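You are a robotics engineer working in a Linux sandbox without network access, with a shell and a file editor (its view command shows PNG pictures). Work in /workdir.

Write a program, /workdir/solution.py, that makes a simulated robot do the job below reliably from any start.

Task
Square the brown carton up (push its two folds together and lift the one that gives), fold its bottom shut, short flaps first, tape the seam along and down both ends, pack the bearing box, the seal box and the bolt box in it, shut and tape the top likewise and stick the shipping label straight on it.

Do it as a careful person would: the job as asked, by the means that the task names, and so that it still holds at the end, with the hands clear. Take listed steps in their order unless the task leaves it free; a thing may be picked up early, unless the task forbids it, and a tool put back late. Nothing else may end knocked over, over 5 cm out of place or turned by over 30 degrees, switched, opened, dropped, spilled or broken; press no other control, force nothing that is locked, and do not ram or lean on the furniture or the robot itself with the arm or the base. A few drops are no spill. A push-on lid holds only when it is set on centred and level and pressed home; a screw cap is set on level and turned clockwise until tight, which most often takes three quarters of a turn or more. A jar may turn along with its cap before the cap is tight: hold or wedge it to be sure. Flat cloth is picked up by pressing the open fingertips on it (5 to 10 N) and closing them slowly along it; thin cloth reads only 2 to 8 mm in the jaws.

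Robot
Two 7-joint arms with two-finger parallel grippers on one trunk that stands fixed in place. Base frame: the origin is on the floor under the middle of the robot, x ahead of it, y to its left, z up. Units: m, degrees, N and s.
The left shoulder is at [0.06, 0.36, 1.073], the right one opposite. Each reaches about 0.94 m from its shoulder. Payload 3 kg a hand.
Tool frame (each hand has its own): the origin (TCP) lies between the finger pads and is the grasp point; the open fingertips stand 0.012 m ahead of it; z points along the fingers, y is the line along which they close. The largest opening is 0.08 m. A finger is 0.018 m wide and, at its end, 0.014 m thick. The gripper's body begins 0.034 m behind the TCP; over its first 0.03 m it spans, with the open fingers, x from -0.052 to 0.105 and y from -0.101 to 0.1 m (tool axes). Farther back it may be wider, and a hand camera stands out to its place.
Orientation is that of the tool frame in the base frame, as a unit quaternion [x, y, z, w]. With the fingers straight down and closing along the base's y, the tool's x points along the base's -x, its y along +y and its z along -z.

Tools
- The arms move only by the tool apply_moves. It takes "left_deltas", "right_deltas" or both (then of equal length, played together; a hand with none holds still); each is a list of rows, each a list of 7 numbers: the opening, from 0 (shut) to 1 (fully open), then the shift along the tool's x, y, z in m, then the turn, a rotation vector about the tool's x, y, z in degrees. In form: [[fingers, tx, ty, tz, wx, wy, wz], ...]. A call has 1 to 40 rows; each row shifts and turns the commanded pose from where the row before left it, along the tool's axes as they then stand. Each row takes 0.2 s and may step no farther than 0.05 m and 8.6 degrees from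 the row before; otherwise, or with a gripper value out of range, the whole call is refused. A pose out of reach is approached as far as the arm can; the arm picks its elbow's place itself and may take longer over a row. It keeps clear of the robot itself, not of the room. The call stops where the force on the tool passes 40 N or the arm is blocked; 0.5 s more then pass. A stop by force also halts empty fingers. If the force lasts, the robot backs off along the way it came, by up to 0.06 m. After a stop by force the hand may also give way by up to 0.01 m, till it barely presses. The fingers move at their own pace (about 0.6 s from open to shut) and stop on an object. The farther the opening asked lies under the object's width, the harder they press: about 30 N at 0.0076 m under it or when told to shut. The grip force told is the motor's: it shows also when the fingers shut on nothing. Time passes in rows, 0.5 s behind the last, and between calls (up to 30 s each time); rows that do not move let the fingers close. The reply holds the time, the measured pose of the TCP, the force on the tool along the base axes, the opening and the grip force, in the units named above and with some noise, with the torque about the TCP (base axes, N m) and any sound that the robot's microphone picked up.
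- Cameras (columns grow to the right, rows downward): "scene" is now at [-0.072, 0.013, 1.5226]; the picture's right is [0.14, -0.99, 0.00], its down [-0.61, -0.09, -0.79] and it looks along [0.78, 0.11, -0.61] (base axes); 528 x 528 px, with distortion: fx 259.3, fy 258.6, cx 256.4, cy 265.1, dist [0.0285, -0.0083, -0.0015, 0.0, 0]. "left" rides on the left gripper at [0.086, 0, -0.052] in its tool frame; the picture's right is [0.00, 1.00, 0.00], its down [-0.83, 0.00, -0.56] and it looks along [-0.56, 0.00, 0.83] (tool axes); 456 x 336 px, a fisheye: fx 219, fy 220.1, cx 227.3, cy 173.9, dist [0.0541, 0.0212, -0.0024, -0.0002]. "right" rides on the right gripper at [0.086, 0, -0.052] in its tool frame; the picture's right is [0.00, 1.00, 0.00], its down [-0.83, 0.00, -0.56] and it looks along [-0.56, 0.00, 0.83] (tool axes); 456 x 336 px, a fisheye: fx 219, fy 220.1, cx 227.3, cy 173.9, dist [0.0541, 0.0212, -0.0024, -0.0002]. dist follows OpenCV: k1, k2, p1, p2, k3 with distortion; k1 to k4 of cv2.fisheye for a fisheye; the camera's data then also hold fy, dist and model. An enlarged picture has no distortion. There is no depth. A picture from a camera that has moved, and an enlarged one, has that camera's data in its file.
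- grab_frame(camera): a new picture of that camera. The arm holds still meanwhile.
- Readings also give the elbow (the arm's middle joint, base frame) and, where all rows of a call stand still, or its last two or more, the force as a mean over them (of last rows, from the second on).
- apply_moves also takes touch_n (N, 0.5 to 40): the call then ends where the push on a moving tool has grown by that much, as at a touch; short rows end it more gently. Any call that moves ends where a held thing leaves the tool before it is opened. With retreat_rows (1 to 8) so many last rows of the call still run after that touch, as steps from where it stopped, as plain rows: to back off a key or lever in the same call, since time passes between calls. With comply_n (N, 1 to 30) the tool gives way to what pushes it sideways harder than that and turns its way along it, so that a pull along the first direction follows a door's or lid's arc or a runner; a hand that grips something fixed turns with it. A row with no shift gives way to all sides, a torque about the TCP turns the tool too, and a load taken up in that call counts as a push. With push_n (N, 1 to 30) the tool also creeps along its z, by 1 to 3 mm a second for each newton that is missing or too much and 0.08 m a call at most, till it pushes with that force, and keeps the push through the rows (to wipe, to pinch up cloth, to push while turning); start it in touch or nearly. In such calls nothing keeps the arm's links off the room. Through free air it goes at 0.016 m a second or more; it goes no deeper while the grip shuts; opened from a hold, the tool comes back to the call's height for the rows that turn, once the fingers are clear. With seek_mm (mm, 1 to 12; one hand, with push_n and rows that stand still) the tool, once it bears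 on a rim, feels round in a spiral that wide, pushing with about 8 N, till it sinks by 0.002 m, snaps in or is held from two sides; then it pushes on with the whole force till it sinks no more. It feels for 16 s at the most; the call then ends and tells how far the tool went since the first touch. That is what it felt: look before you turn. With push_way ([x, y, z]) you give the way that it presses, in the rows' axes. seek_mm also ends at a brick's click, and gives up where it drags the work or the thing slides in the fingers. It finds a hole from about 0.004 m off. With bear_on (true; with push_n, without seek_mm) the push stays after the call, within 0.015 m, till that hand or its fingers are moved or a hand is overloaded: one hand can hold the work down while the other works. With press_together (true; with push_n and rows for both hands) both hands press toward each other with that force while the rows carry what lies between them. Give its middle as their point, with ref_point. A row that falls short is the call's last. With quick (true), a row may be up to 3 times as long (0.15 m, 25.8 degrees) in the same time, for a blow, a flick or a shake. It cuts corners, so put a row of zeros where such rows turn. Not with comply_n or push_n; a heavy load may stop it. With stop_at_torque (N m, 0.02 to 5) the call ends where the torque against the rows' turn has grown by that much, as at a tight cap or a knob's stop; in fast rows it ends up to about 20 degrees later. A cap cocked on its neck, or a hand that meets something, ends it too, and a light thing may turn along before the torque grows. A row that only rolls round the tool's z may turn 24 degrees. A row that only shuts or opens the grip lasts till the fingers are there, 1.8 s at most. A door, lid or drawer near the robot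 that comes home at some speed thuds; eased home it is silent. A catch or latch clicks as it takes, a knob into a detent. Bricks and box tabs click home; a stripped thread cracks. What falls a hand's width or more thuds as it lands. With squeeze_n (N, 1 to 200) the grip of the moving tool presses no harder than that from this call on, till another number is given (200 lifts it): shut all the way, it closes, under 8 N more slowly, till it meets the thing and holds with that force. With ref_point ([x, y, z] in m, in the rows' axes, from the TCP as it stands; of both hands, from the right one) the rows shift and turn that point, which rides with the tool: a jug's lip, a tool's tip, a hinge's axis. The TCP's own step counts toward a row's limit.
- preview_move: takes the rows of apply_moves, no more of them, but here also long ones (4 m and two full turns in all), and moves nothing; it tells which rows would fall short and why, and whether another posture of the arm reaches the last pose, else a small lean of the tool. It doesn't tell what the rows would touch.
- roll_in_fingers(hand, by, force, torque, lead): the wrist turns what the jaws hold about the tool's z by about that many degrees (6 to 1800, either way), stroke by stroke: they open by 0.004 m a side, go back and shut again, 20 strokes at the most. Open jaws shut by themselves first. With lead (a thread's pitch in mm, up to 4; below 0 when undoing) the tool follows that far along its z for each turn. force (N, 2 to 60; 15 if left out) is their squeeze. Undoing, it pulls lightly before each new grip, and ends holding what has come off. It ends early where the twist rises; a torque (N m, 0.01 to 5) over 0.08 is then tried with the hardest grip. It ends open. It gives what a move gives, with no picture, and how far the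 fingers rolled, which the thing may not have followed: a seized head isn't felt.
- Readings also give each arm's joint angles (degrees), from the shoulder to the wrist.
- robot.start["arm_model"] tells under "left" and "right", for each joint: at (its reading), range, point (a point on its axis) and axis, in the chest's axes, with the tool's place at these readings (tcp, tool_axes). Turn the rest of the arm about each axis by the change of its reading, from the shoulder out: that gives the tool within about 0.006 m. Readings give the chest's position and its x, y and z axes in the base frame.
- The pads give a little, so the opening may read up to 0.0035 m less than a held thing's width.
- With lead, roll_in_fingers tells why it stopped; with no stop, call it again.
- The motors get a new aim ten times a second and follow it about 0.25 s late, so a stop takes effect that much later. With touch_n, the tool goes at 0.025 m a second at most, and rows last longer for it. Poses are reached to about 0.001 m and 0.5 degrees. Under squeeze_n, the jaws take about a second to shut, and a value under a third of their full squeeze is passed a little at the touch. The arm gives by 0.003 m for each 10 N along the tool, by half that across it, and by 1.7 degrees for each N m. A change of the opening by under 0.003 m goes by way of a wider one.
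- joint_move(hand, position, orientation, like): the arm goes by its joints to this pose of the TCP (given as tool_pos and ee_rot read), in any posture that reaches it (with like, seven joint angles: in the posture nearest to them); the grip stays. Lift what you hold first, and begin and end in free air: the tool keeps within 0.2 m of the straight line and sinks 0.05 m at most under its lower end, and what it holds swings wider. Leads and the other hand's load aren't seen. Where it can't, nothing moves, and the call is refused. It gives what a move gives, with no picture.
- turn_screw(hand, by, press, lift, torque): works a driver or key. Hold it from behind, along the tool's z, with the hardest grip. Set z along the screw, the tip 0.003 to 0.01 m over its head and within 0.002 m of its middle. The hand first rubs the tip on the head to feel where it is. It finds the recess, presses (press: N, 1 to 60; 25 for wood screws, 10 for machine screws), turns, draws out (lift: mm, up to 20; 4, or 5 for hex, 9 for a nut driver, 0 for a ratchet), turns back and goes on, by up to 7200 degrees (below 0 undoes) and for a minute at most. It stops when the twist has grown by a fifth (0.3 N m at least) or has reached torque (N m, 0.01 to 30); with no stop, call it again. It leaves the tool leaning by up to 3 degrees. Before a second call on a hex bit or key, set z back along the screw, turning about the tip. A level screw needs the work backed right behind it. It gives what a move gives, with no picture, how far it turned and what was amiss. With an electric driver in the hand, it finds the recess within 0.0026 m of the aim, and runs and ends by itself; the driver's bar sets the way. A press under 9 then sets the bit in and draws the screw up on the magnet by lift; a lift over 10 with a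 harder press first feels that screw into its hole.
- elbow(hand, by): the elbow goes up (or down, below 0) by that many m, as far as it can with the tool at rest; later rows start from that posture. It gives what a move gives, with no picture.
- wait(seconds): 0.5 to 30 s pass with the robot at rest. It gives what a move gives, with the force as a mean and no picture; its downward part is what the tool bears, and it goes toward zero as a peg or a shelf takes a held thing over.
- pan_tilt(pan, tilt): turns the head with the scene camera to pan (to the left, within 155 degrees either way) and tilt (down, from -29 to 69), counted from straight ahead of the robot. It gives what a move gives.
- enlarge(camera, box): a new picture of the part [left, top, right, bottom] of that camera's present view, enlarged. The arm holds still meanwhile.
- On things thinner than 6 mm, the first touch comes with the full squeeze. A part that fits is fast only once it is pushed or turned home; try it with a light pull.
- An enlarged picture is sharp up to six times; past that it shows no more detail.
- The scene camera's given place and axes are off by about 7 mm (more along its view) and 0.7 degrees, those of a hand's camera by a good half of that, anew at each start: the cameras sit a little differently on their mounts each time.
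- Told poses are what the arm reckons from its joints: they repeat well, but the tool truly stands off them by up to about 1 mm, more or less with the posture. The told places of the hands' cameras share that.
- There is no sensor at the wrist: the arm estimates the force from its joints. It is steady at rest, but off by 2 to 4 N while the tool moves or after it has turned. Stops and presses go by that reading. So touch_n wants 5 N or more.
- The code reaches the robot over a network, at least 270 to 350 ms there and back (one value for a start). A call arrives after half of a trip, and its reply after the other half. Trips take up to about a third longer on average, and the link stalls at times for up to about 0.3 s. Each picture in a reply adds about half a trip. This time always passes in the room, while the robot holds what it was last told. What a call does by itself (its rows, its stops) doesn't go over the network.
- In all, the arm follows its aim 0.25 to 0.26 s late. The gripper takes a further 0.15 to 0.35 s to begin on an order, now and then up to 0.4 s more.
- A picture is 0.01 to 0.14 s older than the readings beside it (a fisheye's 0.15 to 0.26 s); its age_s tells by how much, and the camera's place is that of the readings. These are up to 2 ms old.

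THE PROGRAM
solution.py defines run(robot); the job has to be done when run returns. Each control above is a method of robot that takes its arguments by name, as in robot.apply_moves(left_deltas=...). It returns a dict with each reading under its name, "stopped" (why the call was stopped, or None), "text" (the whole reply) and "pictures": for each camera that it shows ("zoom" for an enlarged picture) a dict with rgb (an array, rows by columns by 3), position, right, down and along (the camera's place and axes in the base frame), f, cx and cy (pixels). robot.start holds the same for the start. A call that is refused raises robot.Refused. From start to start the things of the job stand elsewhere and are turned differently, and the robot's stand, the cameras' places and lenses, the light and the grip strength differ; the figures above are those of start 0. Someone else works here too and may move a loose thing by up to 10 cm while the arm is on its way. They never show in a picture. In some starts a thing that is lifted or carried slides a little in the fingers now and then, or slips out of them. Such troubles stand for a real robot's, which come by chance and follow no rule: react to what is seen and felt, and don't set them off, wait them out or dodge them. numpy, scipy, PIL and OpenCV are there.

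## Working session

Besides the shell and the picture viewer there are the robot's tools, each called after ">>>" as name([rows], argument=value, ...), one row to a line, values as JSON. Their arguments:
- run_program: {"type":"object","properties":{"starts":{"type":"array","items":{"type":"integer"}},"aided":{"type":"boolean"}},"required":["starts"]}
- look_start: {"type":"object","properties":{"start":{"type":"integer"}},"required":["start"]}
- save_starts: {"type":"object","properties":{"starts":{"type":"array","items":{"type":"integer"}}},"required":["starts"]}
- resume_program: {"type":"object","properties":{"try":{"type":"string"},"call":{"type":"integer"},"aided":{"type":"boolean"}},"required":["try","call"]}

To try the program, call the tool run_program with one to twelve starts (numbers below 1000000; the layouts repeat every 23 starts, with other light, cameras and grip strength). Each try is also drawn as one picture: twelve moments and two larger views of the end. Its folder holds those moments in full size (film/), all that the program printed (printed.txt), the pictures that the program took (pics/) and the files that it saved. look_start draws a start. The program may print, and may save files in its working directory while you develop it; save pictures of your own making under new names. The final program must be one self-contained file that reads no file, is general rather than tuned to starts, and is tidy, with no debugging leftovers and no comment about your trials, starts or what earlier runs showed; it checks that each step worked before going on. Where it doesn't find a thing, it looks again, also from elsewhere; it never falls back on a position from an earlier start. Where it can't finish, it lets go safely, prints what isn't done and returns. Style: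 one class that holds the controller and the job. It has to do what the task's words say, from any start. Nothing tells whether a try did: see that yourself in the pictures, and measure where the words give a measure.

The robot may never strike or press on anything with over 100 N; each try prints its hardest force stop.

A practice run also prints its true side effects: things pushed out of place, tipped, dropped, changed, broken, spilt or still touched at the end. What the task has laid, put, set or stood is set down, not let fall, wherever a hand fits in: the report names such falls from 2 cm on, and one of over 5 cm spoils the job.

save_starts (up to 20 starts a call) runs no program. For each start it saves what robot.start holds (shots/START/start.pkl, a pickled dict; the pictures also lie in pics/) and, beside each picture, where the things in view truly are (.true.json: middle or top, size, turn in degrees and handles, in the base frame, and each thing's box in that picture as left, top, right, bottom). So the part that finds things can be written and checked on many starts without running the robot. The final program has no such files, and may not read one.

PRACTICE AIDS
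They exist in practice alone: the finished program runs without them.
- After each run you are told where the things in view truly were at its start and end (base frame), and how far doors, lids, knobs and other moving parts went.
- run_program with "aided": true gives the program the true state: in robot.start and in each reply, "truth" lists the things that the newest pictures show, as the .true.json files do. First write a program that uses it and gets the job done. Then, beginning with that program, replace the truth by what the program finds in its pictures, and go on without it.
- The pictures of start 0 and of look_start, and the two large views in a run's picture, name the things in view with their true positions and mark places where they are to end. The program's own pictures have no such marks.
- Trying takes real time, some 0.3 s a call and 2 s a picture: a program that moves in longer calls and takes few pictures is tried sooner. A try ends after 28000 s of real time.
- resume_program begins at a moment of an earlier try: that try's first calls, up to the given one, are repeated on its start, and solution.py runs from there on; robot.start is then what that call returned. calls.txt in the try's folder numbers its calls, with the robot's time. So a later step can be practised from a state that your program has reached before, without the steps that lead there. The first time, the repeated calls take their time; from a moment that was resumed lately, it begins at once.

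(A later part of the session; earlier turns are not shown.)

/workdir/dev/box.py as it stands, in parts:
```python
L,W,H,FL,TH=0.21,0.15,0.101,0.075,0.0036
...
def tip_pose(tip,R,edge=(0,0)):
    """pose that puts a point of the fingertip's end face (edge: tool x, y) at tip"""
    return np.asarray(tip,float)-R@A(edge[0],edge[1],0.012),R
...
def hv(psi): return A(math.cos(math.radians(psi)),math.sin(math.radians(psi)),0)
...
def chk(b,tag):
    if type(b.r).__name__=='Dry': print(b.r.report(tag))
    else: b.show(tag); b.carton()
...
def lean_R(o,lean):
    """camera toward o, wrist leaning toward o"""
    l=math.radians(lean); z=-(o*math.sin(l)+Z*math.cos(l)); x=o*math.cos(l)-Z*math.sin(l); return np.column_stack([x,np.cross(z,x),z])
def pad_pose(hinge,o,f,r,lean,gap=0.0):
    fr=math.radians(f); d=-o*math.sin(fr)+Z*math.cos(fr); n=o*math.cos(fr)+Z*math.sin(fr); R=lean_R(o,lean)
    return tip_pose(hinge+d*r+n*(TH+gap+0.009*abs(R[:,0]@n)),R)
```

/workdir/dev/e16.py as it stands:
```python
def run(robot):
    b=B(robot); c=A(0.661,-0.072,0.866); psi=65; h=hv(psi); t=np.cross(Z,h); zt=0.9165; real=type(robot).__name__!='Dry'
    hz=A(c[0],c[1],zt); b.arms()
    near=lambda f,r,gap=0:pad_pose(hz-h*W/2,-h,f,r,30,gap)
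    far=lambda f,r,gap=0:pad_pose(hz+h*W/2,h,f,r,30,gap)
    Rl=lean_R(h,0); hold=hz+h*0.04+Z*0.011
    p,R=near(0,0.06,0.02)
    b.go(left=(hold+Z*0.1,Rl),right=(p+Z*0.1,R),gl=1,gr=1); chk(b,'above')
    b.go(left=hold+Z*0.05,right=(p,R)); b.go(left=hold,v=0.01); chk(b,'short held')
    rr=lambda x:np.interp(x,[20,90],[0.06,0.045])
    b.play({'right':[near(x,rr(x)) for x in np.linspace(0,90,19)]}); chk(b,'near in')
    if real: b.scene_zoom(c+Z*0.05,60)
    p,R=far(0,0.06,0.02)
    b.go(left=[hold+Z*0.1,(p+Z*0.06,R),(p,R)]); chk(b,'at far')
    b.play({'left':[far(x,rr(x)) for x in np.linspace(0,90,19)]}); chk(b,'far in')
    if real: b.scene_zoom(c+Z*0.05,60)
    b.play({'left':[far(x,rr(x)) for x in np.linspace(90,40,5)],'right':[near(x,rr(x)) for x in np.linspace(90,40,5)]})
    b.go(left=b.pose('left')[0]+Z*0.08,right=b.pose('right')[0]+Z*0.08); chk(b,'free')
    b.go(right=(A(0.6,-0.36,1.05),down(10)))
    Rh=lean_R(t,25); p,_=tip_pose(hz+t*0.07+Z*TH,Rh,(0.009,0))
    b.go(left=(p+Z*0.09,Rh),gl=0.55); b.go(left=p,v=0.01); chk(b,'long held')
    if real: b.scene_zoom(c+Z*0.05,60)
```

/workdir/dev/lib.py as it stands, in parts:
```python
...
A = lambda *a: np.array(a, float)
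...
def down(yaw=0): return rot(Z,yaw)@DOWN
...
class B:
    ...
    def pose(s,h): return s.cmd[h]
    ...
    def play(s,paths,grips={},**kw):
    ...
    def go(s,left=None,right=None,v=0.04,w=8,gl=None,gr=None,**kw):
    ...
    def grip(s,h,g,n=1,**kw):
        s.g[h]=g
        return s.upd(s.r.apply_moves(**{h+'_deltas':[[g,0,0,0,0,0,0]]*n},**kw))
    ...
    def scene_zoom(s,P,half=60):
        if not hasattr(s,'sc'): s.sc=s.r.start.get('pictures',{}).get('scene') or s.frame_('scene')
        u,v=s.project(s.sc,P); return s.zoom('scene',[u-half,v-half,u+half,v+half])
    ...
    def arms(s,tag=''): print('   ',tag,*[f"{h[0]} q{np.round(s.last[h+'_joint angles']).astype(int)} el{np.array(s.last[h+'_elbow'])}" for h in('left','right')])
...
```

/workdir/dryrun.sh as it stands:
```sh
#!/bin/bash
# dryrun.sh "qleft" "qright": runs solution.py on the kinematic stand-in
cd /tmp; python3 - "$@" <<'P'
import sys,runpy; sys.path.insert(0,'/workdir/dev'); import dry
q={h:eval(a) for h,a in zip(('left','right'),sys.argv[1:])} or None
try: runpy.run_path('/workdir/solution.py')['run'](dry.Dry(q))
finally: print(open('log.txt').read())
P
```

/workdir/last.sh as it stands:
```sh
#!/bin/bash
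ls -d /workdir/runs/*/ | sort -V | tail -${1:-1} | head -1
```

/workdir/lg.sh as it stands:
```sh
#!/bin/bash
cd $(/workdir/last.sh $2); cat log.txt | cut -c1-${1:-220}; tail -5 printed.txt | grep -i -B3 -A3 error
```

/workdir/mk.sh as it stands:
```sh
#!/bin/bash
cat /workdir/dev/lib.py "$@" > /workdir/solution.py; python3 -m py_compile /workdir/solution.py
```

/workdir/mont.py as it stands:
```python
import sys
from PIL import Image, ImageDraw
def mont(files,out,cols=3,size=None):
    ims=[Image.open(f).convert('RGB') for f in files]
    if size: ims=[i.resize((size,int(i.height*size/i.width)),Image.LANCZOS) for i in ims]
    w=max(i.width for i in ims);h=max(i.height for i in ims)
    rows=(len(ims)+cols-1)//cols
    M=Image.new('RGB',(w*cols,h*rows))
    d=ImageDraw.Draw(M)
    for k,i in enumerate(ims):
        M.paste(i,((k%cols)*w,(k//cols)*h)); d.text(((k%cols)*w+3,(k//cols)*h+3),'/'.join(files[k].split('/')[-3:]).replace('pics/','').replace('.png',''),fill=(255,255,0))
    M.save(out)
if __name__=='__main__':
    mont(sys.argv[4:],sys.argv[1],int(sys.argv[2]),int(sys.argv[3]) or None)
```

```bash
cd /workdir && sed -i 's/-h,f,r,30,gap/-h,f,r,36,gap/; s/hz+h\*0.04+Z/hz+h*0.047+Z/; s/\[0.06,0.045\]/[0.06,0.042]/' dev/e16.py && ./mk.sh dev/box.py dev/e16.py; ./dryrun.sh "[-8,46,44,78,-2,64,-89]" "[-28,14,48,126,26,27,-70]"
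```

```text
     l q[ -8  46  44  78  -2  64 -89] el[0.3339 0.3406 1.2498] r q[-28  14  48 126  26  27 -70] el[ 0.2036 -0.3669  1.3663]
above          marg L55(j2) R47(j4) q4 71/126 q6 65/30 ely 0.32 gap 92 err 0 | [10,41,33,71,-22,74,-73] [-39,-5,52,126,49,43,-84]
short held     marg L53(j2) R43(j4) q4 73/128 q6 63/26 ely 0.27 gap 83 err 0 | [10,46,31,78,-24,63,-71] [-37,10,54,131,47,26,-90]
near in        marg L53(j2) R45(j4) q4 78/124 q6 63/15 ely 0.27 gap 12 err 0 | [10,46,31,78,-24,63,-71] [-22,26,46,124,32,15,-78]
at far         marg L52(j2) R48(j6) q4 71/124 q6 66/15 ely 0.35 gap 10 err 0 | [-9,47,43,77,0,66,-92] [-22,26,46,124,32,15,-78]
far in         marg L49(j2) R48(j6) q4 78/124 q6 57/15 ely 0.34 gap 37 err 0 | [-4,50,42,81,-1,57,-88] [-22,26,46,124,32,15,-78]
free           marg L49(j2) R48(j6) q4 74/122 q6 57/15 ely 0.33 gap 36 err 0 | [-5,43,45,74,1,69,-85] [-30,9,51,122,37,31,-74]
long held      marg L50(j6) R47(j4) q4 74/122 q6 17/33 ely 0.33 gap 83 err 0 | [27,24,9,116,-26,17,33] [-39,0,39,122,0,58,-10]
```

>>> resume_program(try="027_start9", call=55, aided=true)

```text
start 9: the program ran to its end; ended at 193 s after 15 calls; force stops 1, the hardest at 51 N; side effects: pk carton front bottom is still touched; picture: runs/029_start9/film.png
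truly, at the start (base frame, m): bearing box middle [0.65, 0.34, 0.752], turned -93.0 degrees; brown carton inside top [0.685, 0.06, 0.818], turned -90.0 degrees; seal box middle [0.66, 0.24, 0.75], turned -86.0 degrees; bolt box middle [0.91, 0.175, 0.757], turned -93.0 degrees; shipping label middle [0.815, 0.335, 0.815], turned -90.0 degrees; brown carton back bottom flap middle [0.641, -0.09, 0.751], turned to 0.0 degrees (shut 90.0, open 0.0); brown carton right bottom flap middle [0.645, -0.12, 0.744], turned to -0.0 degrees (shut 90.0, open 0.0); brown carton front bottom flap middle [0.641, 0.06, 0.742], turned to 0.0 degrees (shut 90.0, open 0.0); brown carton left bottom flap middle [0.645, 0.09, 0.748], turned to 0.0 degrees (shut 90.0, open 0.0); brown carton back wall middle [0.73, -0.09, 0.751], turned to 178.0 degrees (shut 90.0, open 0.0); brown carton left wall middle [0.73, 0.09, 0.748], turned to 2.0 degrees (shut 90.0, open 0.0); brown carton back top flap middle [0.819, -0.09, 0.751], turned to 0.0 degrees (shut 90.0, open 0.0); brown carton front top flap middle [0.819, 0.06, 0.742], turned to 0.0 degrees (shut 90.0, open 0.0); brown carton left top flap middle [0.815, 0.09, 0.748], turned to 0.0 degrees (shut 90.0, open 0.0); blue tape gun middle [0.754, -0.356, 0.769], turned 10.0 degrees
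truly, at the end (base frame, m): brown carton middle [0.66, -0.1, 0.866], turned -25.0 degrees; bearing box middle [0.65, 0.34, 0.752], turned -93.0 degrees; brown carton inside top [0.692, -0.03, 0.911], turned -25.0 degrees; seal box middle [0.66, 0.24, 0.75], turned -86.0 degrees; bolt box middle [0.91, 0.175, 0.757], turned -93.0 degrees; shipping label middle [0.815, 0.335, 0.815], turned -90.0 degrees; brown carton left bottom flap middle [0.627, 0.0, 0.933], turned to 58.7 degrees (shut 90.0, open 0.0); brown carton front bottom flap middle [0.66, -0.099, 0.955], turned to 0.6 degrees (shut 90.0, open 0.0); brown carton left wall middle [0.597, 0.014, 0.867], turned to 88.4 degrees (shut 90.0, open 0.0); brown carton back bottom flap middle [0.728, 0.037, 0.956], turned to 1.3 degrees (shut 90.0, open 0.0); brown carton right bottom flap middle [0.762, -0.061, 0.933], turned to 59.0 degrees (shut 90.0, open 0.0); brown carton back wall middle [0.728, 0.038, 0.867], turned to 91.6 degrees (shut 90.0, open 0.0); brown carton left top flap middle [0.597, 0.014, 0.782], turned to 0.0 degrees (shut 90.0, open 0.0); brown carton right wall middle [0.791, -0.076, 0.867], turned to 88.4 degrees (shut 90.0, open 0.0); brown carton front top flap middle [0.66, -0.1, 0.778], turned to -0.1 degrees (shut 90.0, open 0.0); brown carton back top flap middle [0.728, 0.038, 0.778], turned to 0.8 degrees (shut 90.0, open 0.0)
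truly, parts that move: brown carton back bottom flap turns from 90 (shut) to 0 (open) degrees: 0 at the start, -0.6 to 9.9 on the way, 1.3 at the end; brown carton right bottom flap turns from 90 (shut) to 0 (open) degrees: -0 at the start, -0 to 88.9 on the way, 59 at the end; brown carton front bottom flap turns from 90 (shut) to 0 (open) degrees: 0 at the start, -0.3 to 4 on the way, 0.6 at the end; brown carton left bottom flap turns from 90 (shut) to 0 (open) degrees: 0 at the start, 0 to 88.4 on the way, 58.7 at the end; brown carton back wall turns from 90 (shut) to 0 (open) degrees: 178 at the start, 91.1 to 178 on the way, 91.6 at the end; brown carton left wall turns from 90 (shut) to 0 (open) degrees: 2 at the start, 2 to 88.9 on the way, 88.4 at the end; brown carton back top flap turns from 90 (shut) to 0 (open) degrees: 0 at the start, 0 to 4.5 on the way, 0.8 at the end; brown carton front top flap turns from 90 (shut) to 0 (open) degrees: 0 at the start, -1.7 to 0.8 on the way, -0.1 at the end
```

```bash
cd /workdir && ./lg.sh 200; d=$(./last.sh); tail -3 $d/calls.txt; python3 mont.py /tmp/m.png 3 560 $d/pics/*zoom.png
```

```text
     l q[-22  -1  33 115   0  66 -19] el[0.1371 0.3421 1.39  ] r q[ -25   17   50  107  -15   63 -124] el[ 0.2179 -0.3628  1.3591]
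above t 163.6 | l p[ 0.6806 -0.0293  1.0277] e[-0.3  0.1  0.2] F[-4.8  8.4  4.8] o0.08 | r p[ 0.6133 -0.1746  1.0867] e[ 0.  -0.2  0.5] F[-0.2 -0.6  5.1] o0.08
    walls 87.0 87.0 bot LRFB [58.7, 59.0, 0.0, 0.0] top [0.0, None, 0.8, 0.7] [[0.626, -0.14, 0.866], -25.0, 90]
short held t 167.0 | l p[ 0.6802 -0.0297  0.9288] e[-0.7 -0.3  1.3] F[-3.8  8.8  9.9] o0.0798 | r p[ 0.6132 -0.1751  0.9866] e[-0.1 -0.7  0.4] F[0.9 0.4 6.1] o0.08
    walls 87.5 87.5 bot LRFB [88.4, 88.9, -0.3, -0.6] top [0.0, None, 0.8, 0.6] [[0.633, -0.143, 0.866], -26.0, 90]
near in t 171.7 | l p[ 0.6809 -0.0286  0.929 ] e[0.  0.8 1.5] F[-2.9 10.2  6.8] o0.08 | r p[ 0.6436 -0.1103  0.935 ] e[-0.5 -2.  -0.1] F[-1.2 -3.   7.3] o0.08
    walls 87.4 87.4 bot LRFB [88.3, 88.8, 4.0, 3.7] top [0.0, None, -1.7, 4.5] [[0.655, -0.099, 0.866], -25.0, 90]
at far t 175.5 | l p[0.7079 0.0293 0.9883] e[-0.6 -0.6  1.4] F[-3.1  5.8  5.4] o0.08 | r p[ 0.6435 -0.1087  0.9352] e[-0.6 -0.4  0.1] F[-1.2  0.7  6.5] o0.08
    walls 87.9 87.9 bot LRFB [58.7, 59.1, 1.6, 0.3] top [0.0, None, -1.4, 1.5] [[0.656, -0.096, 0.866], -25.0, 90]
far in t 180.2 | l p[ 0.6775 -0.0366  0.9394] e[0.  0.1 4.4] F[-3.7  8.6 14.5] o0.0798 | r p[ 0.6434 -0.1088  0.9354] e[-0.7 -0.5  0.3] F[-1.5 -1.1  6.4] o0.08
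    walls 88.9 88.9 bot LRFB [80.7, 82.7, 1.6, 9.9] top [0.0, None, -0.4, 0.9] [[0.659, -0.099, 0.866], -25.0, 90]
free t 184.0 | l p[ 0.6819 -0.026   1.053 ] e[-0.6 -0.1 -0.2] F[-3.5  6.8  4.7] o0.08 | r p[ 0.6392 -0.1186  1.0522] e[-0.2 -0.2  0.3] F[-0.2  1.1  5.9] o0.08
    walls 88.5 88.5 bot LRFB [58.8, 59.1, 1.7, 1.3] top [0.0, None, -0.1, 0.8] [[0.659, -0.099, 0.866], -25.0, 90]
   TEXT ['stopped in row 6 (left hand): the force on the tool passed its limit at 51 N (the readings are from after the stop); the commanded pose is now the measured one']
     l q[ 14  18  24 115 -25  24  30] el[0.216  0.2869 1.3511] r q[-35   0  35 122   0  58 -10] el[ 0.1421 -0.3588  1.389 ]
long held t 192.0 | l p[ 0.599 -0.048  1.007] e[0. 0. 0.] F[-2.2  5.5  6.6] o0.0438 | r p[ 0.5997 -0.3607  1.051 ] e[0. 0. 0.] F[0.3 0.  0.9] o0.08
    walls 88.4 88.4 bot LRFB [58.7, 59.0, 0.6, 1.3] top [0.0, None, -0.1, 0.8] [[0.66, -0.1, 0.866], -25.0, 90]
68 190.1 s apply_moves
69 192.0 s apply_moves
70 192.4 s enlarge
```

View /tmp/m.png

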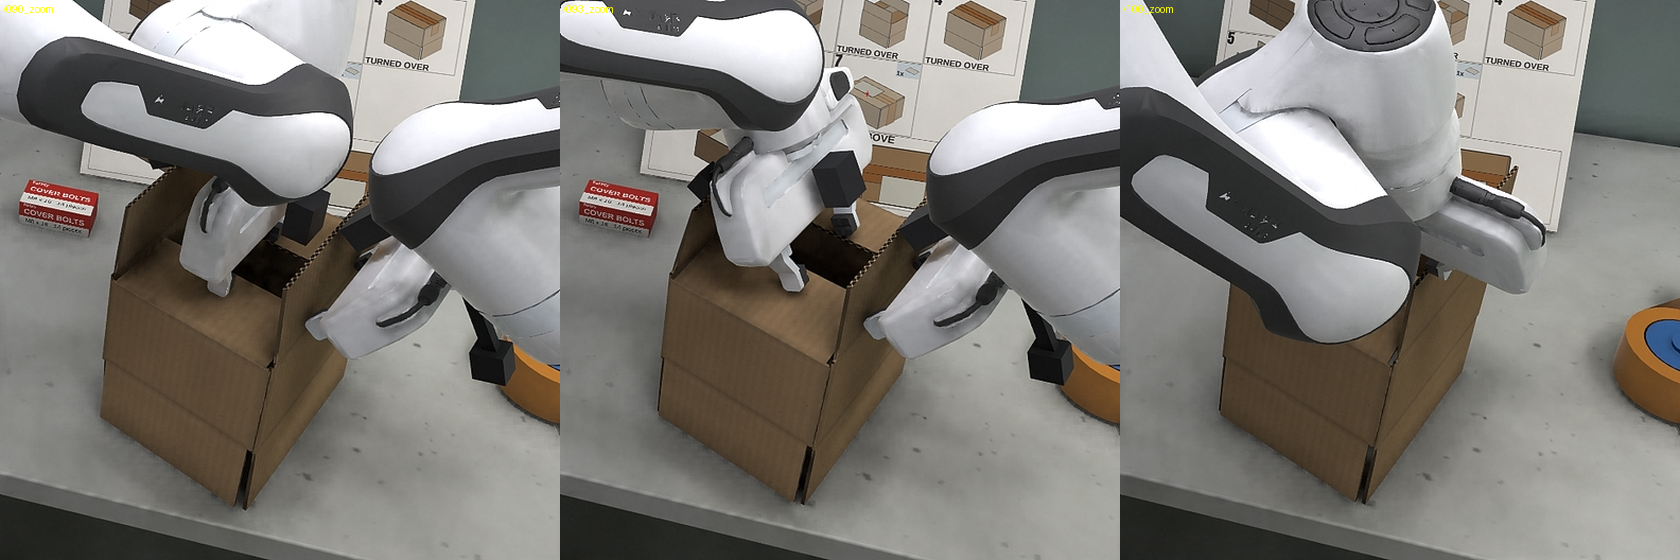

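```bash
cd /workdir
cat >> dev/box.py <<'E'
def edge_pose(hinge,o,f,lean,over=0.0,xoff=0.0):
    """end faces of the open fingers on the outer corner of a flap's free edge"""
    fr=math.radians(f); d=-o*math.sin(fr)+Z*math.cos(fr); n=o*math.cos(fr)+Z*math.sin(fr)
    return tip_pose(hinge+d*(FL-over)+n*TH,lean_R(o,lean),(xoff,0))
def true_carton(b):
    if type(b.r).__name__=='Dry': return A(0.66,-0.07,0.866),65
    T=b.truth['brown carton']; psi=T['yaw']+90
    return A(*T['centre'])+hv(psi)*0.0768,psi
E
cat > dev/e16.py <<'E'
def run(robot):
    b=B(robot); c=A(0.660,-0.071,0.866); psi=65; h=hv(psi); t=np.cross(Z,h); zt=0.9165; real=type(robot).__name__!='Dry'
    hz=A(c[0],c[1],zt); b.arms()
    near=lambda f,r,gap=0:pad_pose(hz-h*W/2,-h,f,r,36,gap)
    ne=lambda f,ov:edge_pose(hz-h*W/2,-h,f,30,ov)
    far=lambda f,r,gap=0:pad_pose(hz+h*W/2,h,f,r,30,gap)
    Rl=lean_R(h,0); hold=hz+h*0.047+Z*0.011
    p,R=ne(0,-0.008)
    b.go(left=(hold+Z*0.1,Rl),right=(p+Z*0.08,R),gl=1,gr=1); chk(b,'above')
    b.go(left=hold+Z*0.05,right=(p,R)); b.go(left=hold,v=0.01); chk(b,'short held')
    f0=0
    for f in(0,5,10,20,35,50,65,80):
        fs=np.linspace(f0,f,5)[1:]
        b.play({'right':[ne(x,np.interp(x,[0,35,65],[0.002,0.003,0.005])) for x in fs],'left':[(hold-Z*np.interp(x,[0,30],[0,0.006]),Rl) for x in fs]}); chk(b,f'near {f}'); f0=f
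    if real: b.scene_zoom(c+Z*0.05,60)
E
./mk.sh dev/box.py dev/e16.py; ./dryrun.sh "[-22,-1,33,115,0,66,-19]" "[-25,17,50,107,-15,63,-124]"
```

```text
     l q[-22  -1  33 115   0  66 -19] el[0.1359 0.3422 1.3902] r q[ -25   17   50  107  -15   63 -124] el[ 0.2164 -0.3632  1.3597]
above          marg L56(j2) R52(j4) q4 71/107 q6 65/42 ely 0.35 gap 57 err 0 | [4,43,42,71,-29,76,-70] [-32,1,49,122,33,42,-70]
short held     marg L50(j2) R47(j4) q4 74/124 q6 65/30 ely 0.29 gap 52 err 0 | [4,49,40,78,-32,65,-67] [-31,10,50,127,30,30,-72]
near 0         marg L50(j2) R47(j4) q4 78/127 q6 65/28 ely 0.29 gap 58 err 0 | [4,49,40,78,-32,65,-67] [-30,11,49,127,29,28,-72]
near 5         marg L50(j2) R47(j4) q4 78/126 q6 65/28 ely 0.29 gap 52 err 0 | [4,49,40,78,-32,65,-67] [-29,12,49,126,28,28,-71]
near 10        marg L50(j2) R48(j4) q4 78/126 q6 65/27 ely 0.29 gap 46 err 0 | [4,49,40,78,-32,65,-67] [-28,13,48,126,27,27,-69]
near 20        marg L50(j2) R49(j4) q4 78/124 q6 65/26 ely 0.29 gap 34 err 0 | [4,49,39,78,-32,65,-67] [-26,15,47,124,24,26,-67]
near 35        marg L50(j2) R50(j4) q4 78/122 q6 64/25 ely 0.29 gap 16 err 0 | [4,49,39,78,-32,64,-67] [-23,18,45,122,21,25,-63]
near 50        marg L50(j2) R52(j4) q4 78/121 q6 64/23 ely 0.29 gap 1 err 0 | [4,49,39,78,-32,64,-67] [-20,21,43,121,18,23,-61]
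near 65        marg L50(j2) R53(j4) q4 78/120 q6 64/21 ely 0.29 gap -12 err 0 | [4,49,39,78,-32,64,-67] [-17,24,42,120,16,21,-60]
near 80        marg L50(j2) R52(j6) q4 78/119 q6 64/19 ely 0.29 gap -20 err 0 | [4,49,39,78,-32,64,-67] [-15,26,40,119,14,19,-59]
```

>>> resume_program(try="027_start9", call=55, aided=true)

```text
start 9: the program ran to its end; ended at 182 s after 13 calls; force stops 0; side effects: pk carton left bottom is still touched; pk carton right bottom is still touched; pk carton front bottom is still touched; picture: runs/030_start9/film.png
truly, at the start (base frame, m): bearing box middle [0.65, 0.34, 0.752], turned -93.0 degrees; brown carton inside top [0.685, 0.06, 0.818], turned -90.0 degrees; seal box middle [0.66, 0.24, 0.75], turned -86.0 degrees; bolt box middle [0.91, 0.175, 0.757], turned -93.0 degrees; shipping label middle [0.815, 0.335, 0.815], turned -90.0 degrees; brown carton back bottom flap middle [0.641, -0.09, 0.751], turned to 0.0 degrees (shut 90.0, open 0.0); brown carton right bottom flap middle [0.645, -0.12, 0.744], turned to -0.0 degrees (shut 90.0, open 0.0); brown carton front bottom flap middle [0.641, 0.06, 0.742], turned to 0.0 degrees (shut 90.0, open 0.0); brown carton left bottom flap middle [0.645, 0.09, 0.748], turned to 0.0 degrees (shut 90.0, open 0.0); brown carton back wall middle [0.73, -0.09, 0.751], turned to 178.0 degrees (shut 90.0, open 0.0); brown carton left wall middle [0.73, 0.09, 0.748], turned to 2.0 degrees (shut 90.0, open 0.0); brown carton back top flap middle [0.819, -0.09, 0.751], turned to 0.0 degrees (shut 90.0, open 0.0); brown carton front top flap middle [0.819, 0.06, 0.742], turned to 0.0 degrees (shut 90.0, open 0.0); brown carton left top flap middle [0.815, 0.09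, 0.748], turned to 0.0 degrees (shut 90.0, open 0.0); blue tape gun middle [0.754, -0.356, 0.769], turned 10.0 degrees
truly, at the end (base frame, m): brown carton middle [0.632, -0.143, 0.866], turned -26.0 degrees; bearing box middle [0.65, 0.34, 0.752], turned -93.0 degrees; brown carton inside top [0.665, -0.073, 0.911], turned -26.0 degrees; seal box middle [0.66, 0.24, 0.75], turned -86.0 degrees; bolt box middle [0.91, 0.175, 0.757], turned -93.0 degrees; shipping label middle [0.815, 0.335, 0.815], turned -90.0 degrees; brown carton front bottom flap middle [0.648, -0.109, 0.925], turned to 78.5 degrees (shut 90.0, open 0.0); brown carton back bottom flap middle [0.704, -0.006, 0.955], turned to -0.6 degrees (shut 90.0, open 0.0); brown carton back wall middle [0.704, -0.007, 0.866], turned to 92.6 degrees (shut 90.0, open 0.0); brown carton left bottom flap middle [0.605, -0.046, 0.909], turned to 96.0 degrees (shut 90.0, open 0.0); brown carton right bottom flap middle [0.731, -0.103, 0.911], turned to 94.0 degrees (shut 90.0, open 0.0); brown carton left wall middle [0.572, -0.028, 0.866], turned to 87.4 degrees (shut 90.0, open 0.0); brown carton right wall middle [0.765, -0.121, 0.866], turned to 87.4 degrees (shut 90.0, open 0.0); brown carton back top flap middle [0.704, -0.007, 0.778], turned to 0.8 degrees (shut 90.0, open 0.0); brown carton left top flap middle [0.572, -0.028, 0.782], turned to 0.0 degrees (shut 90.0, open 0.0); brown carton front top flap middle [0.632, -0.142, 0.778], turned to 0.7 degrees (shut 90.0, open 0.0)
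truly, parts that move: brown carton back bottom flap turns from 90 (shut) to 0 (open) degrees: 0 at the start, -0.6 to 0 on the way, -0.6 at the end; brown carton right bottom flap turns from 90 (shut) to 0 (open) degrees: -0 at the start, -0 to 94 on the way, 94 at the end; brown carton front bottom flap turns from 90 (shut) to 0 (open) degrees: 0 at the start, -0.3 to 78.5 on the way, 78.5 at the end; brown carton left bottom flap turns from 90 (shut) to 0 (open) degrees: 0 at the start, 0 to 96 on the way, 96 at the end; brown carton back wall turns from 90 (shut) to 0 (open) degrees: 178 at the start, 92.5 to 178 on the way, 92.6 at the end; brown carton left wall turns from 90 (shut) to 0 (open) degrees: 2 at the start, 2 to 87.5 on the way, 87.4 at the end; brown carton back top flap turns from 90 (shut) to 0 (open) degrees: 0 at the start, 0 to 1.4 on the way, 0.8 at the end; brown carton front top flap turns from 90 (shut) to 0 (open) degrees: 0 at the start, 0 to 1.1 on the way, 0.7 at the end
```

```bash
cd /workdir && ./lg.sh 200; d=$(./last.sh); tail -3 $d/calls.txt
```

```text
     l q[-22  -1  33 115   0  66 -19] el[0.1371 0.3421 1.39  ] r q[ -25   17   50  107  -15   63 -124] el[ 0.2179 -0.3628  1.3591]
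above t 163.6 | l p[ 0.6788 -0.0286  1.0282] e[-1.1 -0.2  0.7] F[-4.6  8.5  5. ] o0.08 | r p[ 0.6236 -0.1482  1.0902] e[-0.6 -0.5  0.3] F[ 0.1 -0.8  5. ] o0.08
    walls 87.0 87.0 bot LRFB [58.7, 59.0, 0.0, 0.0] top [0.0, None, 0.8, 0.7] [[0.626, -0.14, 0.866], -25.0, 90]
short held t 166.9 | l p[ 0.6793 -0.0285  0.929 ] e[-0.6 -0.1  1.5] F[-4.   9.1 10.4] o0.0795 | r p[ 0.6242 -0.1481  1.0105] e[-0.  -0.4  0.6] F[ 1.1 -1.   5.7] o0.08
    walls 87.4 87.4 bot LRFB [88.3, 88.7, -0.3, -0.6] top [0.0, None, 0.8, 0.7] [[0.632, -0.143, 0.866], -26.0, 90]
near 0 t 168.6 | l p[ 0.6792 -0.0285  0.9288] e[-0.7 -0.1  1.3] F[-3.8  8.7  8.9] o0.0798 | r p[ 0.6241 -0.1481  1.0031] e[-0.1 -0.4  3.2] F[-1.1  1.8 12.3] o0.0798
    walls 87.4 87.4 bot LRFB [88.5, 88.8, -0.1, -0.6] top [0.0, None, 0.8, 0.8] [[0.632, -0.143, 0.866], -26.0, 90]
near 5 t 170.3 | l p[ 0.6794 -0.0284  0.9281] e[-0.5  0.   1.6] F[-3.9  8.6  9.4] o0.0798 | r p[ 0.6268 -0.1429  1.003 ] e[-0.1 -1.   3.2] F[-0.6 -0.7 13.1] o0.0798
    walls 87.4 87.4 bot LRFB [89.2, 89.4, 4.2, -0.6] top [0.0, None, 0.8, 0.8] [[0.632, -0.143, 0.866], -26.0, 90]
near 10 t 172.0 | l p[ 0.6796 -0.0281  0.9279] e[-0.3  0.3  2.4] F[-4.4  8.7  8.5] o0.0798 | r p[ 0.6295 -0.137   1.0023] e[-0.1 -0.8  3.2] F[-4.1  0.4 11.1] o0.0798
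    walls 87.4 87.5 bot LRFB [89.5, 89.6, 8.8, -0.6] top [0.0, None, 0.5, 1.1] [[0.632, -0.142, 0.866], -26.0, 90]
near 20 t 173.7 | l p[ 0.6799 -0.0278  0.9257] e[0.  0.6 2.2] F[-3.4  9.9 10.6] o0.0798 | r p[ 0.6343 -0.1274  1.0002] e[-0.5 -2.4  4. ] F[-3.1 -2.  12.9] o0.08
    walls 87.5 87.5 bot LRFB [92.1, 91.4, 17.0, -0.6] top [0.0, None, 0.2, 1.4] [[0.633, -0.142, 0.866], -26.0, 90]
near 35 t 175.3 | l p[ 0.6796 -0.0281  0.9242] e[-0.3  0.3  2.7] F[-4.1  9.1 10.5] o0.0798 | r p[ 0.6421 -0.1107  0.9923] e[ 0.1 -1.   4.4] F[-0.7  0.5 13.4] o0.08
    walls 87.5 87.5 bot LRFB [93.9, 92.6, 32.3, -0.6] top [0.0, None, 0.5, 1.0] [[0.632, -0.142, 0.866], -26.0, 90]
near 50 t 177.0 | l p[ 0.6793 -0.0286  0.924 ] e[-0.6 -0.2  2.5] F[-4.9  7.6 11.1] o0.0798 | r p[ 0.6477 -0.098   0.979 ] e[-0.1 -0.8  3.7] F[ 0.1  1.4 13. ] o0.0798
    walls 87.5 87.5 bot LRFB [94.2, 92.8, 47.8, -0.6] top [0.0, None, 1.0, 0.6] [[0.632, -0.143, 0.866], -26.0, 90]
near 65 t 178.7 | l p[ 0.6794 -0.0287  0.9239] e[-0.5 -0.3  2.4] F[-4.4  7.3 10.6] o0.0798 | r p[ 0.652  -0.0892  0.9625] e[ 0.1 -0.9  2.8] F[0.8 1.  9.7] o0.08
    walls 87.5 87.5 bot LRFB [94.4, 92.9, 63.0, -0.6] top [0.0, None, 1.1, 0.5] [[0.632, -0.143, 0.866], -26.0, 90]
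near 80 t 180.4 | l p[ 0.6796 -0.0281  0.9228] e[-0.3  0.3  1.3] F[-3.4  8.1  8.6] o0.0798 | r p[ 0.6548 -0.0834  0.9465] e[ 0.2 -0.9  3.9] F[-1.4 -0.6 12.5] o0.08
    walls 87.4 87.4 bot LRFB [96.0, 94.0, 78.4, -0.6] top [0.0, None, 0.7, 0.8] [[0.632, -0.143, 0.866], -26.0, 90]
66 180.4 s apply_moves
67 180.8 s grab_frame
68 181.4 s enlarge
```

```bash
cd /workdir
cat > dev/e17.py <<'E'
def run(robot):
    b=B(robot); c=A(0.665,-0.073,0.866); psi=64; h=hv(psi); t=np.cross(Z,h); zt=0.9165; real=type(robot).__name__!='Dry'
    hz=A(c[0],c[1],zt); b.arms()
    near=lambda f,r,gap=0:pad_pose(hz-h*W/2,-h,f,r,40,gap)
    fe=lambda f,ov:edge_pose(hz+h*W/2,h,f,np.interp(f,[50,90],[30,8]),ov)
    b.go(right=near(84,0.04),v=0.01); chk(b,'near back')
    p,R=fe(0,-0.008); hold=b.pose('left')[0]
    b.go(left=[hold+Z*0.1,(p+Z*0.02,R),(p,R)]); b.go(right=near(92,0.04)); chk(b,'at far')
    f0=0
    for f in(0,10,35,65,80,92):
        fs=np.linspace(f0,f,5)[1:]
        b.play({'left':[fe(x,np.interp(x,[0,35,65,90],[0.003,0.003,0.005,0.0])) for x in fs]}); chk(b,f'far {f}'); f0=f
    if real: b.scene_zoom(c+Z*0.05,60)
    b.go(right=[b.pose('right')[0]+Z*0.08-h*0.05,(A(0.6,-0.36,1.05),down(10))]); chk(b,'right off')
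    z=TH-0.003
    b.go(left=tip_pose(hz+Z*z,lean_R(h,0)),gl=0.0,v=0.01); b.grip('left',0); chk(b,'shut')
    b.go(left=tip_pose(hz+Z*z+t*0.05,lean_R(t,0)),v=0.01); chk(b,'twisted')
    b.go(left=tip_pose(hz+Z*z+t*0.07,lean_R(t,25),(0.009,0)),v=0.01); chk(b,'long held')
    if real: b.scene_zoom(c+Z*0.05,60)
E
./mk.sh dev/box.py dev/e17.py; ./dryrun.sh "[4,49,39,78,-32,64,-67]" "[-15,26,40,119,14,19,-59]" | cut -c1-170
```

```text
     l q[  4  49  39  78 -32  64 -67] el[0.3362 0.2886 1.2319] r q[-15  26  40 119  14  19 -59] el[ 0.2624 -0.3593  1.3293]
near back      marg L50(j2) R42(j6) q4 78/121 q6 64/9 ely 0.29 gap -2 err 0 | [4,49,39,78,-32,64,-67] [-34,31,57,126,26,9,-76]
at far         marg L48(j2) R42(j6) q4 72/126 q6 67/9 ely 0.35 gap 25 err 0 | [-12,51,53,74,-9,69,-85] [-33,32,57,126,25,9,-76]
far 0          marg L47(j2) R42(j6) q4 75/126 q6 67/9 ely 0.35 gap 106 err 0 | [-12,52,53,75,-10,67,-85] [-33,32,57,126,25,9,-76]
far 10         marg L47(j2) R42(j6) q4 75/126 q6 67/9 ely 0.35 gap 95 err 0 | [-11,52,53,75,-10,67,-85] [-33,32,57,126,25,9,-76]
far 35         marg L47(j2) R42(j6) q4 76/126 q6 64/9 ely 0.35 gap 64 err 0 | [-9,52,53,77,-10,64,-83] [-33,32,57,126,25,9,-76]
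far 65         marg L46(j2) R42(j6) q4 77/126 q6 62/9 ely 0.34 gap 19 err 0 | [-3,51,48,77,-16,62,-78] [-33,32,57,126,25,9,-76]
far 80         marg L48(j2) R42(j6) q4 76/126 q6 62/9 ely 0.31 gap -8 err 0 | [3,51,43,76,-21,62,-73] [-33,32,57,126,25,9,-76]
far 92         marg L48(j2) R42(j6) q4 75/126 q6 63/9 ely 0.29 gap -18 err 0 | [6,51,40,75,-25,63,-70] [-33,32,57,126,25,9,-76]
right off      marg L48(j2) R43(j4) q4 75/122 q6 63/12 ely 0.28 gap 8 err 0 | [6,51,40,75,-25,63,-70] [-78,0,78,122,0,58,-10]
shut           marg L49(j2) R52(j4) q4 73/122 q6 66/58 ely 0.26 gap 144 err 0 | [11,50,36,73,-30,66,-66] [-78,0,78,122,0,58,-10]
twisted        marg L50(j2) R52(j4) q4 75/122 q6 56/58 ely 0.26 gap 141 err 0 | [17,36,24,91,-17,56,20] [-78,0,78,122,0,58,-10]
long held      marg L51(j6) R52(j4) q4 98/122 q6 18/58 ely 0.27 gap 145 err 0 | [20,25,16,115,-32,18,35] [-78,0,78,122,0,58,-10]
```

>>> resume_program(try="030_start9", call=66, aided=true)

```text
start 9: the program ran to its end; ended at 209 s after 17 calls; force stops 1, the hardest at 40 N; side effects: pk carton back bottom is still touched; picture: runs/031_start9/film.png
truly, at the start (base frame, m): bearing box middle [0.65, 0.34, 0.752], turned -93.0 degrees; brown carton inside top [0.685, 0.06, 0.818], turned -90.0 degrees; seal box middle [0.66, 0.24, 0.75], turned -86.0 degrees; bolt box middle [0.91, 0.175, 0.757], turned -93.0 degrees; shipping label middle [0.815, 0.335, 0.815], turned -90.0 degrees; brown carton back bottom flap middle [0.641, -0.09, 0.751], turned to 0.0 degrees (shut 90.0, open 0.0); brown carton right bottom flap middle [0.645, -0.12, 0.744], turned to -0.0 degrees (shut 90.0, open 0.0); brown carton front bottom flap middle [0.641, 0.06, 0.742], turned to 0.0 degrees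 (shut 90.0, open 0.0); brown carton left bottom flap middle [0.645, 0.09, 0.748], turned to 0.0 degrees (shut 90.0, open 0.0); brown carton back wall middle [0.73, -0.09, 0.751], turned to 178.0 degrees (shut 90.0, open 0.0); brown carton left wall middle [0.73, 0.09, 0.748], turned to 2.0 degrees (shut 90.0, open 0.0); brown carton back top flap middle [0.819, -0.09, 0.751], turned to 0.0 degrees (shut 90.0, open 0.0); brown carton front top flap middle [0.819, 0.06, 0.742], turned to 0.0 degrees (shut 90.0, open 0.0); brown carton left top flap middle [0.815, 0.09, 0.748], turned to 0.0 degrees (shut 90.0, open 0.0); blue tape gun middle [0.754, -0.356, 0.769], turned 10.0 degrees
truly, at the end (base frame, m): brown carton middle [0.696, -0.088, 0.866], turned 51.0 degrees; bearing box middle [0.65, 0.34, 0.752], turned -93.0 degrees; seal box middle [0.66, 0.24, 0.75], turned -86.0 degrees; bolt box middle [0.91, 0.175, 0.757], turned -93.0 degrees; shipping label middle [0.815, 0.335, 0.815], turned -90.0 degrees; brown carton back bottom flap middle [0.609, -0.011, 0.917], turned to 90.0 degrees (shut 90.0, open 0.0); brown carton left bottom flap middle [0.596, -0.092, 0.913], turned to 89.7 degrees (shut 90.0, open 0.0); brown carton front bottom flap middle [0.672, -0.069, 0.94], turned to 52.4 degrees (shut 90.0, open 0.0); brown carton back wall middle [0.58, 0.013, 0.866], turned to 92.3 degrees (shut 90.0, open 0.0); brown carton right bottom flap middle [0.68, 0.017, 0.913], turned to 89.7 degrees (shut 90.0, open 0.0); brown carton left wall middle [0.571, -0.121, 0.866], turned to 87.7 degrees (shut 90.0, open 0.0); brown carton right wall middle [0.704, 0.046, 0.866], turned to 87.7 degrees (shut 90.0, open 0.0); brown carton back top flap middle [0.582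, 0.011, 0.778], turned to 4.4 degrees (shut 90.0, open 0.0); brown carton left top flap middle [0.571, -0.121, 0.781], turned to 0.0 degrees (shut 90.0, open 0.0); brown carton front top flap middle [0.696, -0.088, 0.778], turned to 0.2 degrees (shut 90.0, open 0.0); brown carton right top flap middle [0.705, 0.046, 0.781], turned to 0.0 degrees (shut 90.0, open 0.0)
truly, parts that move: brown carton back bottom flap turns from 90 (shut) to 0 (open) degrees: 0 at the start, -0.6 to 90 on the way, 90 at the end; brown carton right bottom flap turns from 90 (shut) to 0 (open) degrees: -0 at the start, -0 to 94 on the way, 89.7 at the end; brown carton front bottom flap turns from 90 (shut) to 0 (open) degrees: 0 at the start, -0.3 to 90 on the way, 52.4 at the end; brown carton left bottom flap turns from 90 (shut) to 0 (open) degrees: 0 at the start, 0 to 96 on the way, 89.7 at the end; brown carton back wall turns from 90 (shut) to 0 (open) degrees: 178 at the start, 91.8 to 178 on the way, 92.3 at the end; brown carton left wall turns from 90 (shut) to 0 (open) degrees: 2 at the start, 2 to 88.2 on the way, 87.7 at the end; brown carton back top flap turns from 90 (shut) to 0 (open) degrees: 0 at the start, -1.7 to 4.4 on the way, 4.4 at the end; brown carton front top flap turns from 90 (shut) to 0 (open) degrees: 0 at the start, 0 to 5.1 on the way, 0.2 at the end
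```

```bash
cd /workdir && ./lg.sh 200; d=$(./last.sh); tail -3 $d/calls.txt;  python3 mont.py /tmp/m.png 2 560 $d/pics/*zoom.png
```

```text
     l q[  4  49  39  78 -32  65 -67] el[0.3351 0.2861 1.232 ] r q[-16  26  41 119  14  19 -59] el[ 0.2619 -0.3618  1.3301]
near back t 182.2 | l p[ 0.6786 -0.0298  0.9243] e[-0.9 -1.4  1.4] F[-3.4  4.9  8.6] o0.0798 | r p[ 0.6455 -0.1119  0.9383] e[-0.3  0.5 -0.2] F[ 1.5  3.5 12.6] o0.08
    walls 87.8 87.8 bot LRFB [94.2, 92.7, 83.5, -0.6] top [0.0, None, 3.5, -1.7] [[0.63, -0.146, 0.866], -26.0, 90]
at far t 185.7 | l p[0.7018 0.0037 1.0091] e[-0.3  0.7 -0.8] F[-3.2  6.4  5.3] o0.08 | r p[ 0.6461 -0.1111  0.934 ] e[-0.3  0.   0.1] F[-0.8  1.1 14.2] o0.08
    walls 87.8 87.8 bot LRFB [89.7, 89.7, 90.0, -0.6] top [0.0, None, 3.2, -0.5] [[0.631, -0.146, 0.866], -26.0, 90]
far 0 t 187.4 | l p[0.7016 0.0033 1.0016] e[-0.5  0.3  2.7] F[-4.1  6.9 13.4] o0.0798 | r p[ 0.6461 -0.1111  0.934 ] e[-0.3  0.   0.1] F[ 0.5  2.8 14. ] o0.08
    walls 87.8 87.8 bot LRFB [89.7, 89.7, 90.0, -0.5] top [0.0, None, 3.2, -0.5] [[0.631, -0.146, 0.866], -26.0, 90]
far 10 t 189.1 | l p[ 0.6963 -0.0076  1.001 ] e[-0.3  0.6  2.6] F[-5.6 10.2 14.2] o0.0798 | r p[ 0.646  -0.1114  0.9339] e[-0.4 -0.3 -0. ] F[ 1.6  1.  13.2] o0.08
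    walls 87.8 87.8 bot LRFB [89.7, 89.7, 90.0, 8.3] top [0.0, None, 3.4, -0.7] [[0.631, -0.146, 0.866], -26.0, 90]
far 35 t 190.8 | l p[ 0.6839 -0.0338  0.991 ] e[0.2 0.9 3.1] F[-4.8  9.1 13.5] o0.0798 | r p[ 0.6459 -0.1115  0.9339] e[-0.5 -0.4 -0. ] F[-1.   0.8 14.2] o0.08
    walls 87.8 87.8 bot LRFB [89.7, 89.7, 90.0, 31.7] top [0.0, None, 3.5, -0.8] [[0.63, -0.147, 0.866], -26.0, 90]
far 65 t 192.4 | l p[ 0.6724 -0.0575  0.962 ] e[-0.3 -0.3  1.5] F[-2.9  6.6 11.6] o0.0798 | r p[ 0.6462 -0.1109  0.934 ] e[-0.2  0.2  0.1] F[-0.4  1.9 13.7] o0.08
    walls 87.8 87.8 bot LRFB [89.7, 89.7, 90.0, 62.8] top [0.0, None, 3.0, -0.3] [[0.631, -0.146, 0.866], -26.0, 90]
far 80 t 194.1 | l p[ 0.6684 -0.0659  0.9461] e[0.5 1.2 1.7] F[-1.7  9.3 10.2] o0.0798 | r p[ 0.6459 -0.1118  0.9338] e[-0.5 -0.7 -0.1] F[-2.5  0.6 13.6] o0.08
    walls 87.7 87.7 bot LRFB [89.7, 89.7, 90.0, 77.4] top [0.0, None, 3.6, -0.6] [[0.63, -0.147, 0.866], -26.0, 90]
   TEXT ['stopped in row 4 (left hand): the force on the tool passed its limit at 40 N (the readings are from after the stop) (hand on the other arm); the commanded pose is now the measured one']
     l q[  3  50  43  75 -23  63 -73] el[0.339 0.288 1.228] r q[-36  33  59 127  24   8 -76] el[ 0.271  -0.4249  1.3133]
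far 92 t 196.0 | l p[ 0.6697 -0.0679  0.9467] e[0. 0. 0.] F[-2.7  8.4  6.5] o0.0798 | r p[ 0.6451 -0.1148  0.9343] e[0. 0. 0.] F[-1.   0.6  9.9] o0.08
    walls 87.8 87.8 bot LRFB [89.7, 89.6, 89.4, 76.7] top [0.0, None, 5.1, -1.6] [[0.63, -0.149, 0.866], -26.0, 90]
right off t 200.7 | l p[ 0.6697 -0.0684  0.9474] e[ 0.  -0.5  0.7] F[-4.4  5.6  8.7] o0.08 | r p[ 0.6017 -0.3602  1.0498] e[ 1.7 -0.2 -0.2] F[1.1 0.  3. ] o0.08
    walls 88.2 88.2 bot LRFB [88.4, 89.2, 52.2, 76.4] top [0.0, None, 1.8, 0.4] [[0.629, -0.151, 0.866], -27.0, 90]
shut t 203.5 | l p[ 0.6654 -0.0731  0.9314] e[ 0.4 -0.1  2.3] F[-2.4  8.5  9.3] o0.0 | r p[ 0.6007 -0.3601  1.0496] e[ 0.7 -0.1 -0.4] F[-0.5  0.9  2.8] o0.08
    walls 87.5 87.5 bot LRFB [89.7, 89.7, 52.2, 90.0] top [0.0, None, 1.8, 0.4] [[0.642, -0.159, 0.866], -27.0, 90]
twisted t 206.8 | l p[ 0.6208 -0.052   0.9312] e[ 0.7 -0.9  2.1] F[1.7 2.5 5.6] o0.0 | r p[ 0.6007 -0.3599  1.0496] e[ 0.7  0.1 -0.4] F[ 0.3 -1.1  2.3] o0.08
    walls 87.7 87.7 bot LRFB [89.7, 89.7, 52.2, 90.0] top [0.0, None, 1.3, -0.0] [[0.706, -0.092, 0.866], 52.0, 90]
long held t 208.6 | l p[ 0.6052 -0.0444  0.934 ] e[ 0.3 -0.7  2.2] F[0.6 1.6 5.9] o0.0 | r p[ 0.6007 -0.3599  1.0496] e[ 0.7  0.1 -0.4] F[-0.4  0.3  0.5] o0.08
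    walls 87.7 87.7 bot LRFB [89.7, 89.7, 52.4, 90.0] top [0.0, None, 0.1, 4.4] [[0.696, -0.088, 0.866], 51.0, 90]
81 206.8 s apply_moves
82 208.6 s apply_moves
83 209.0 s enlarge
```

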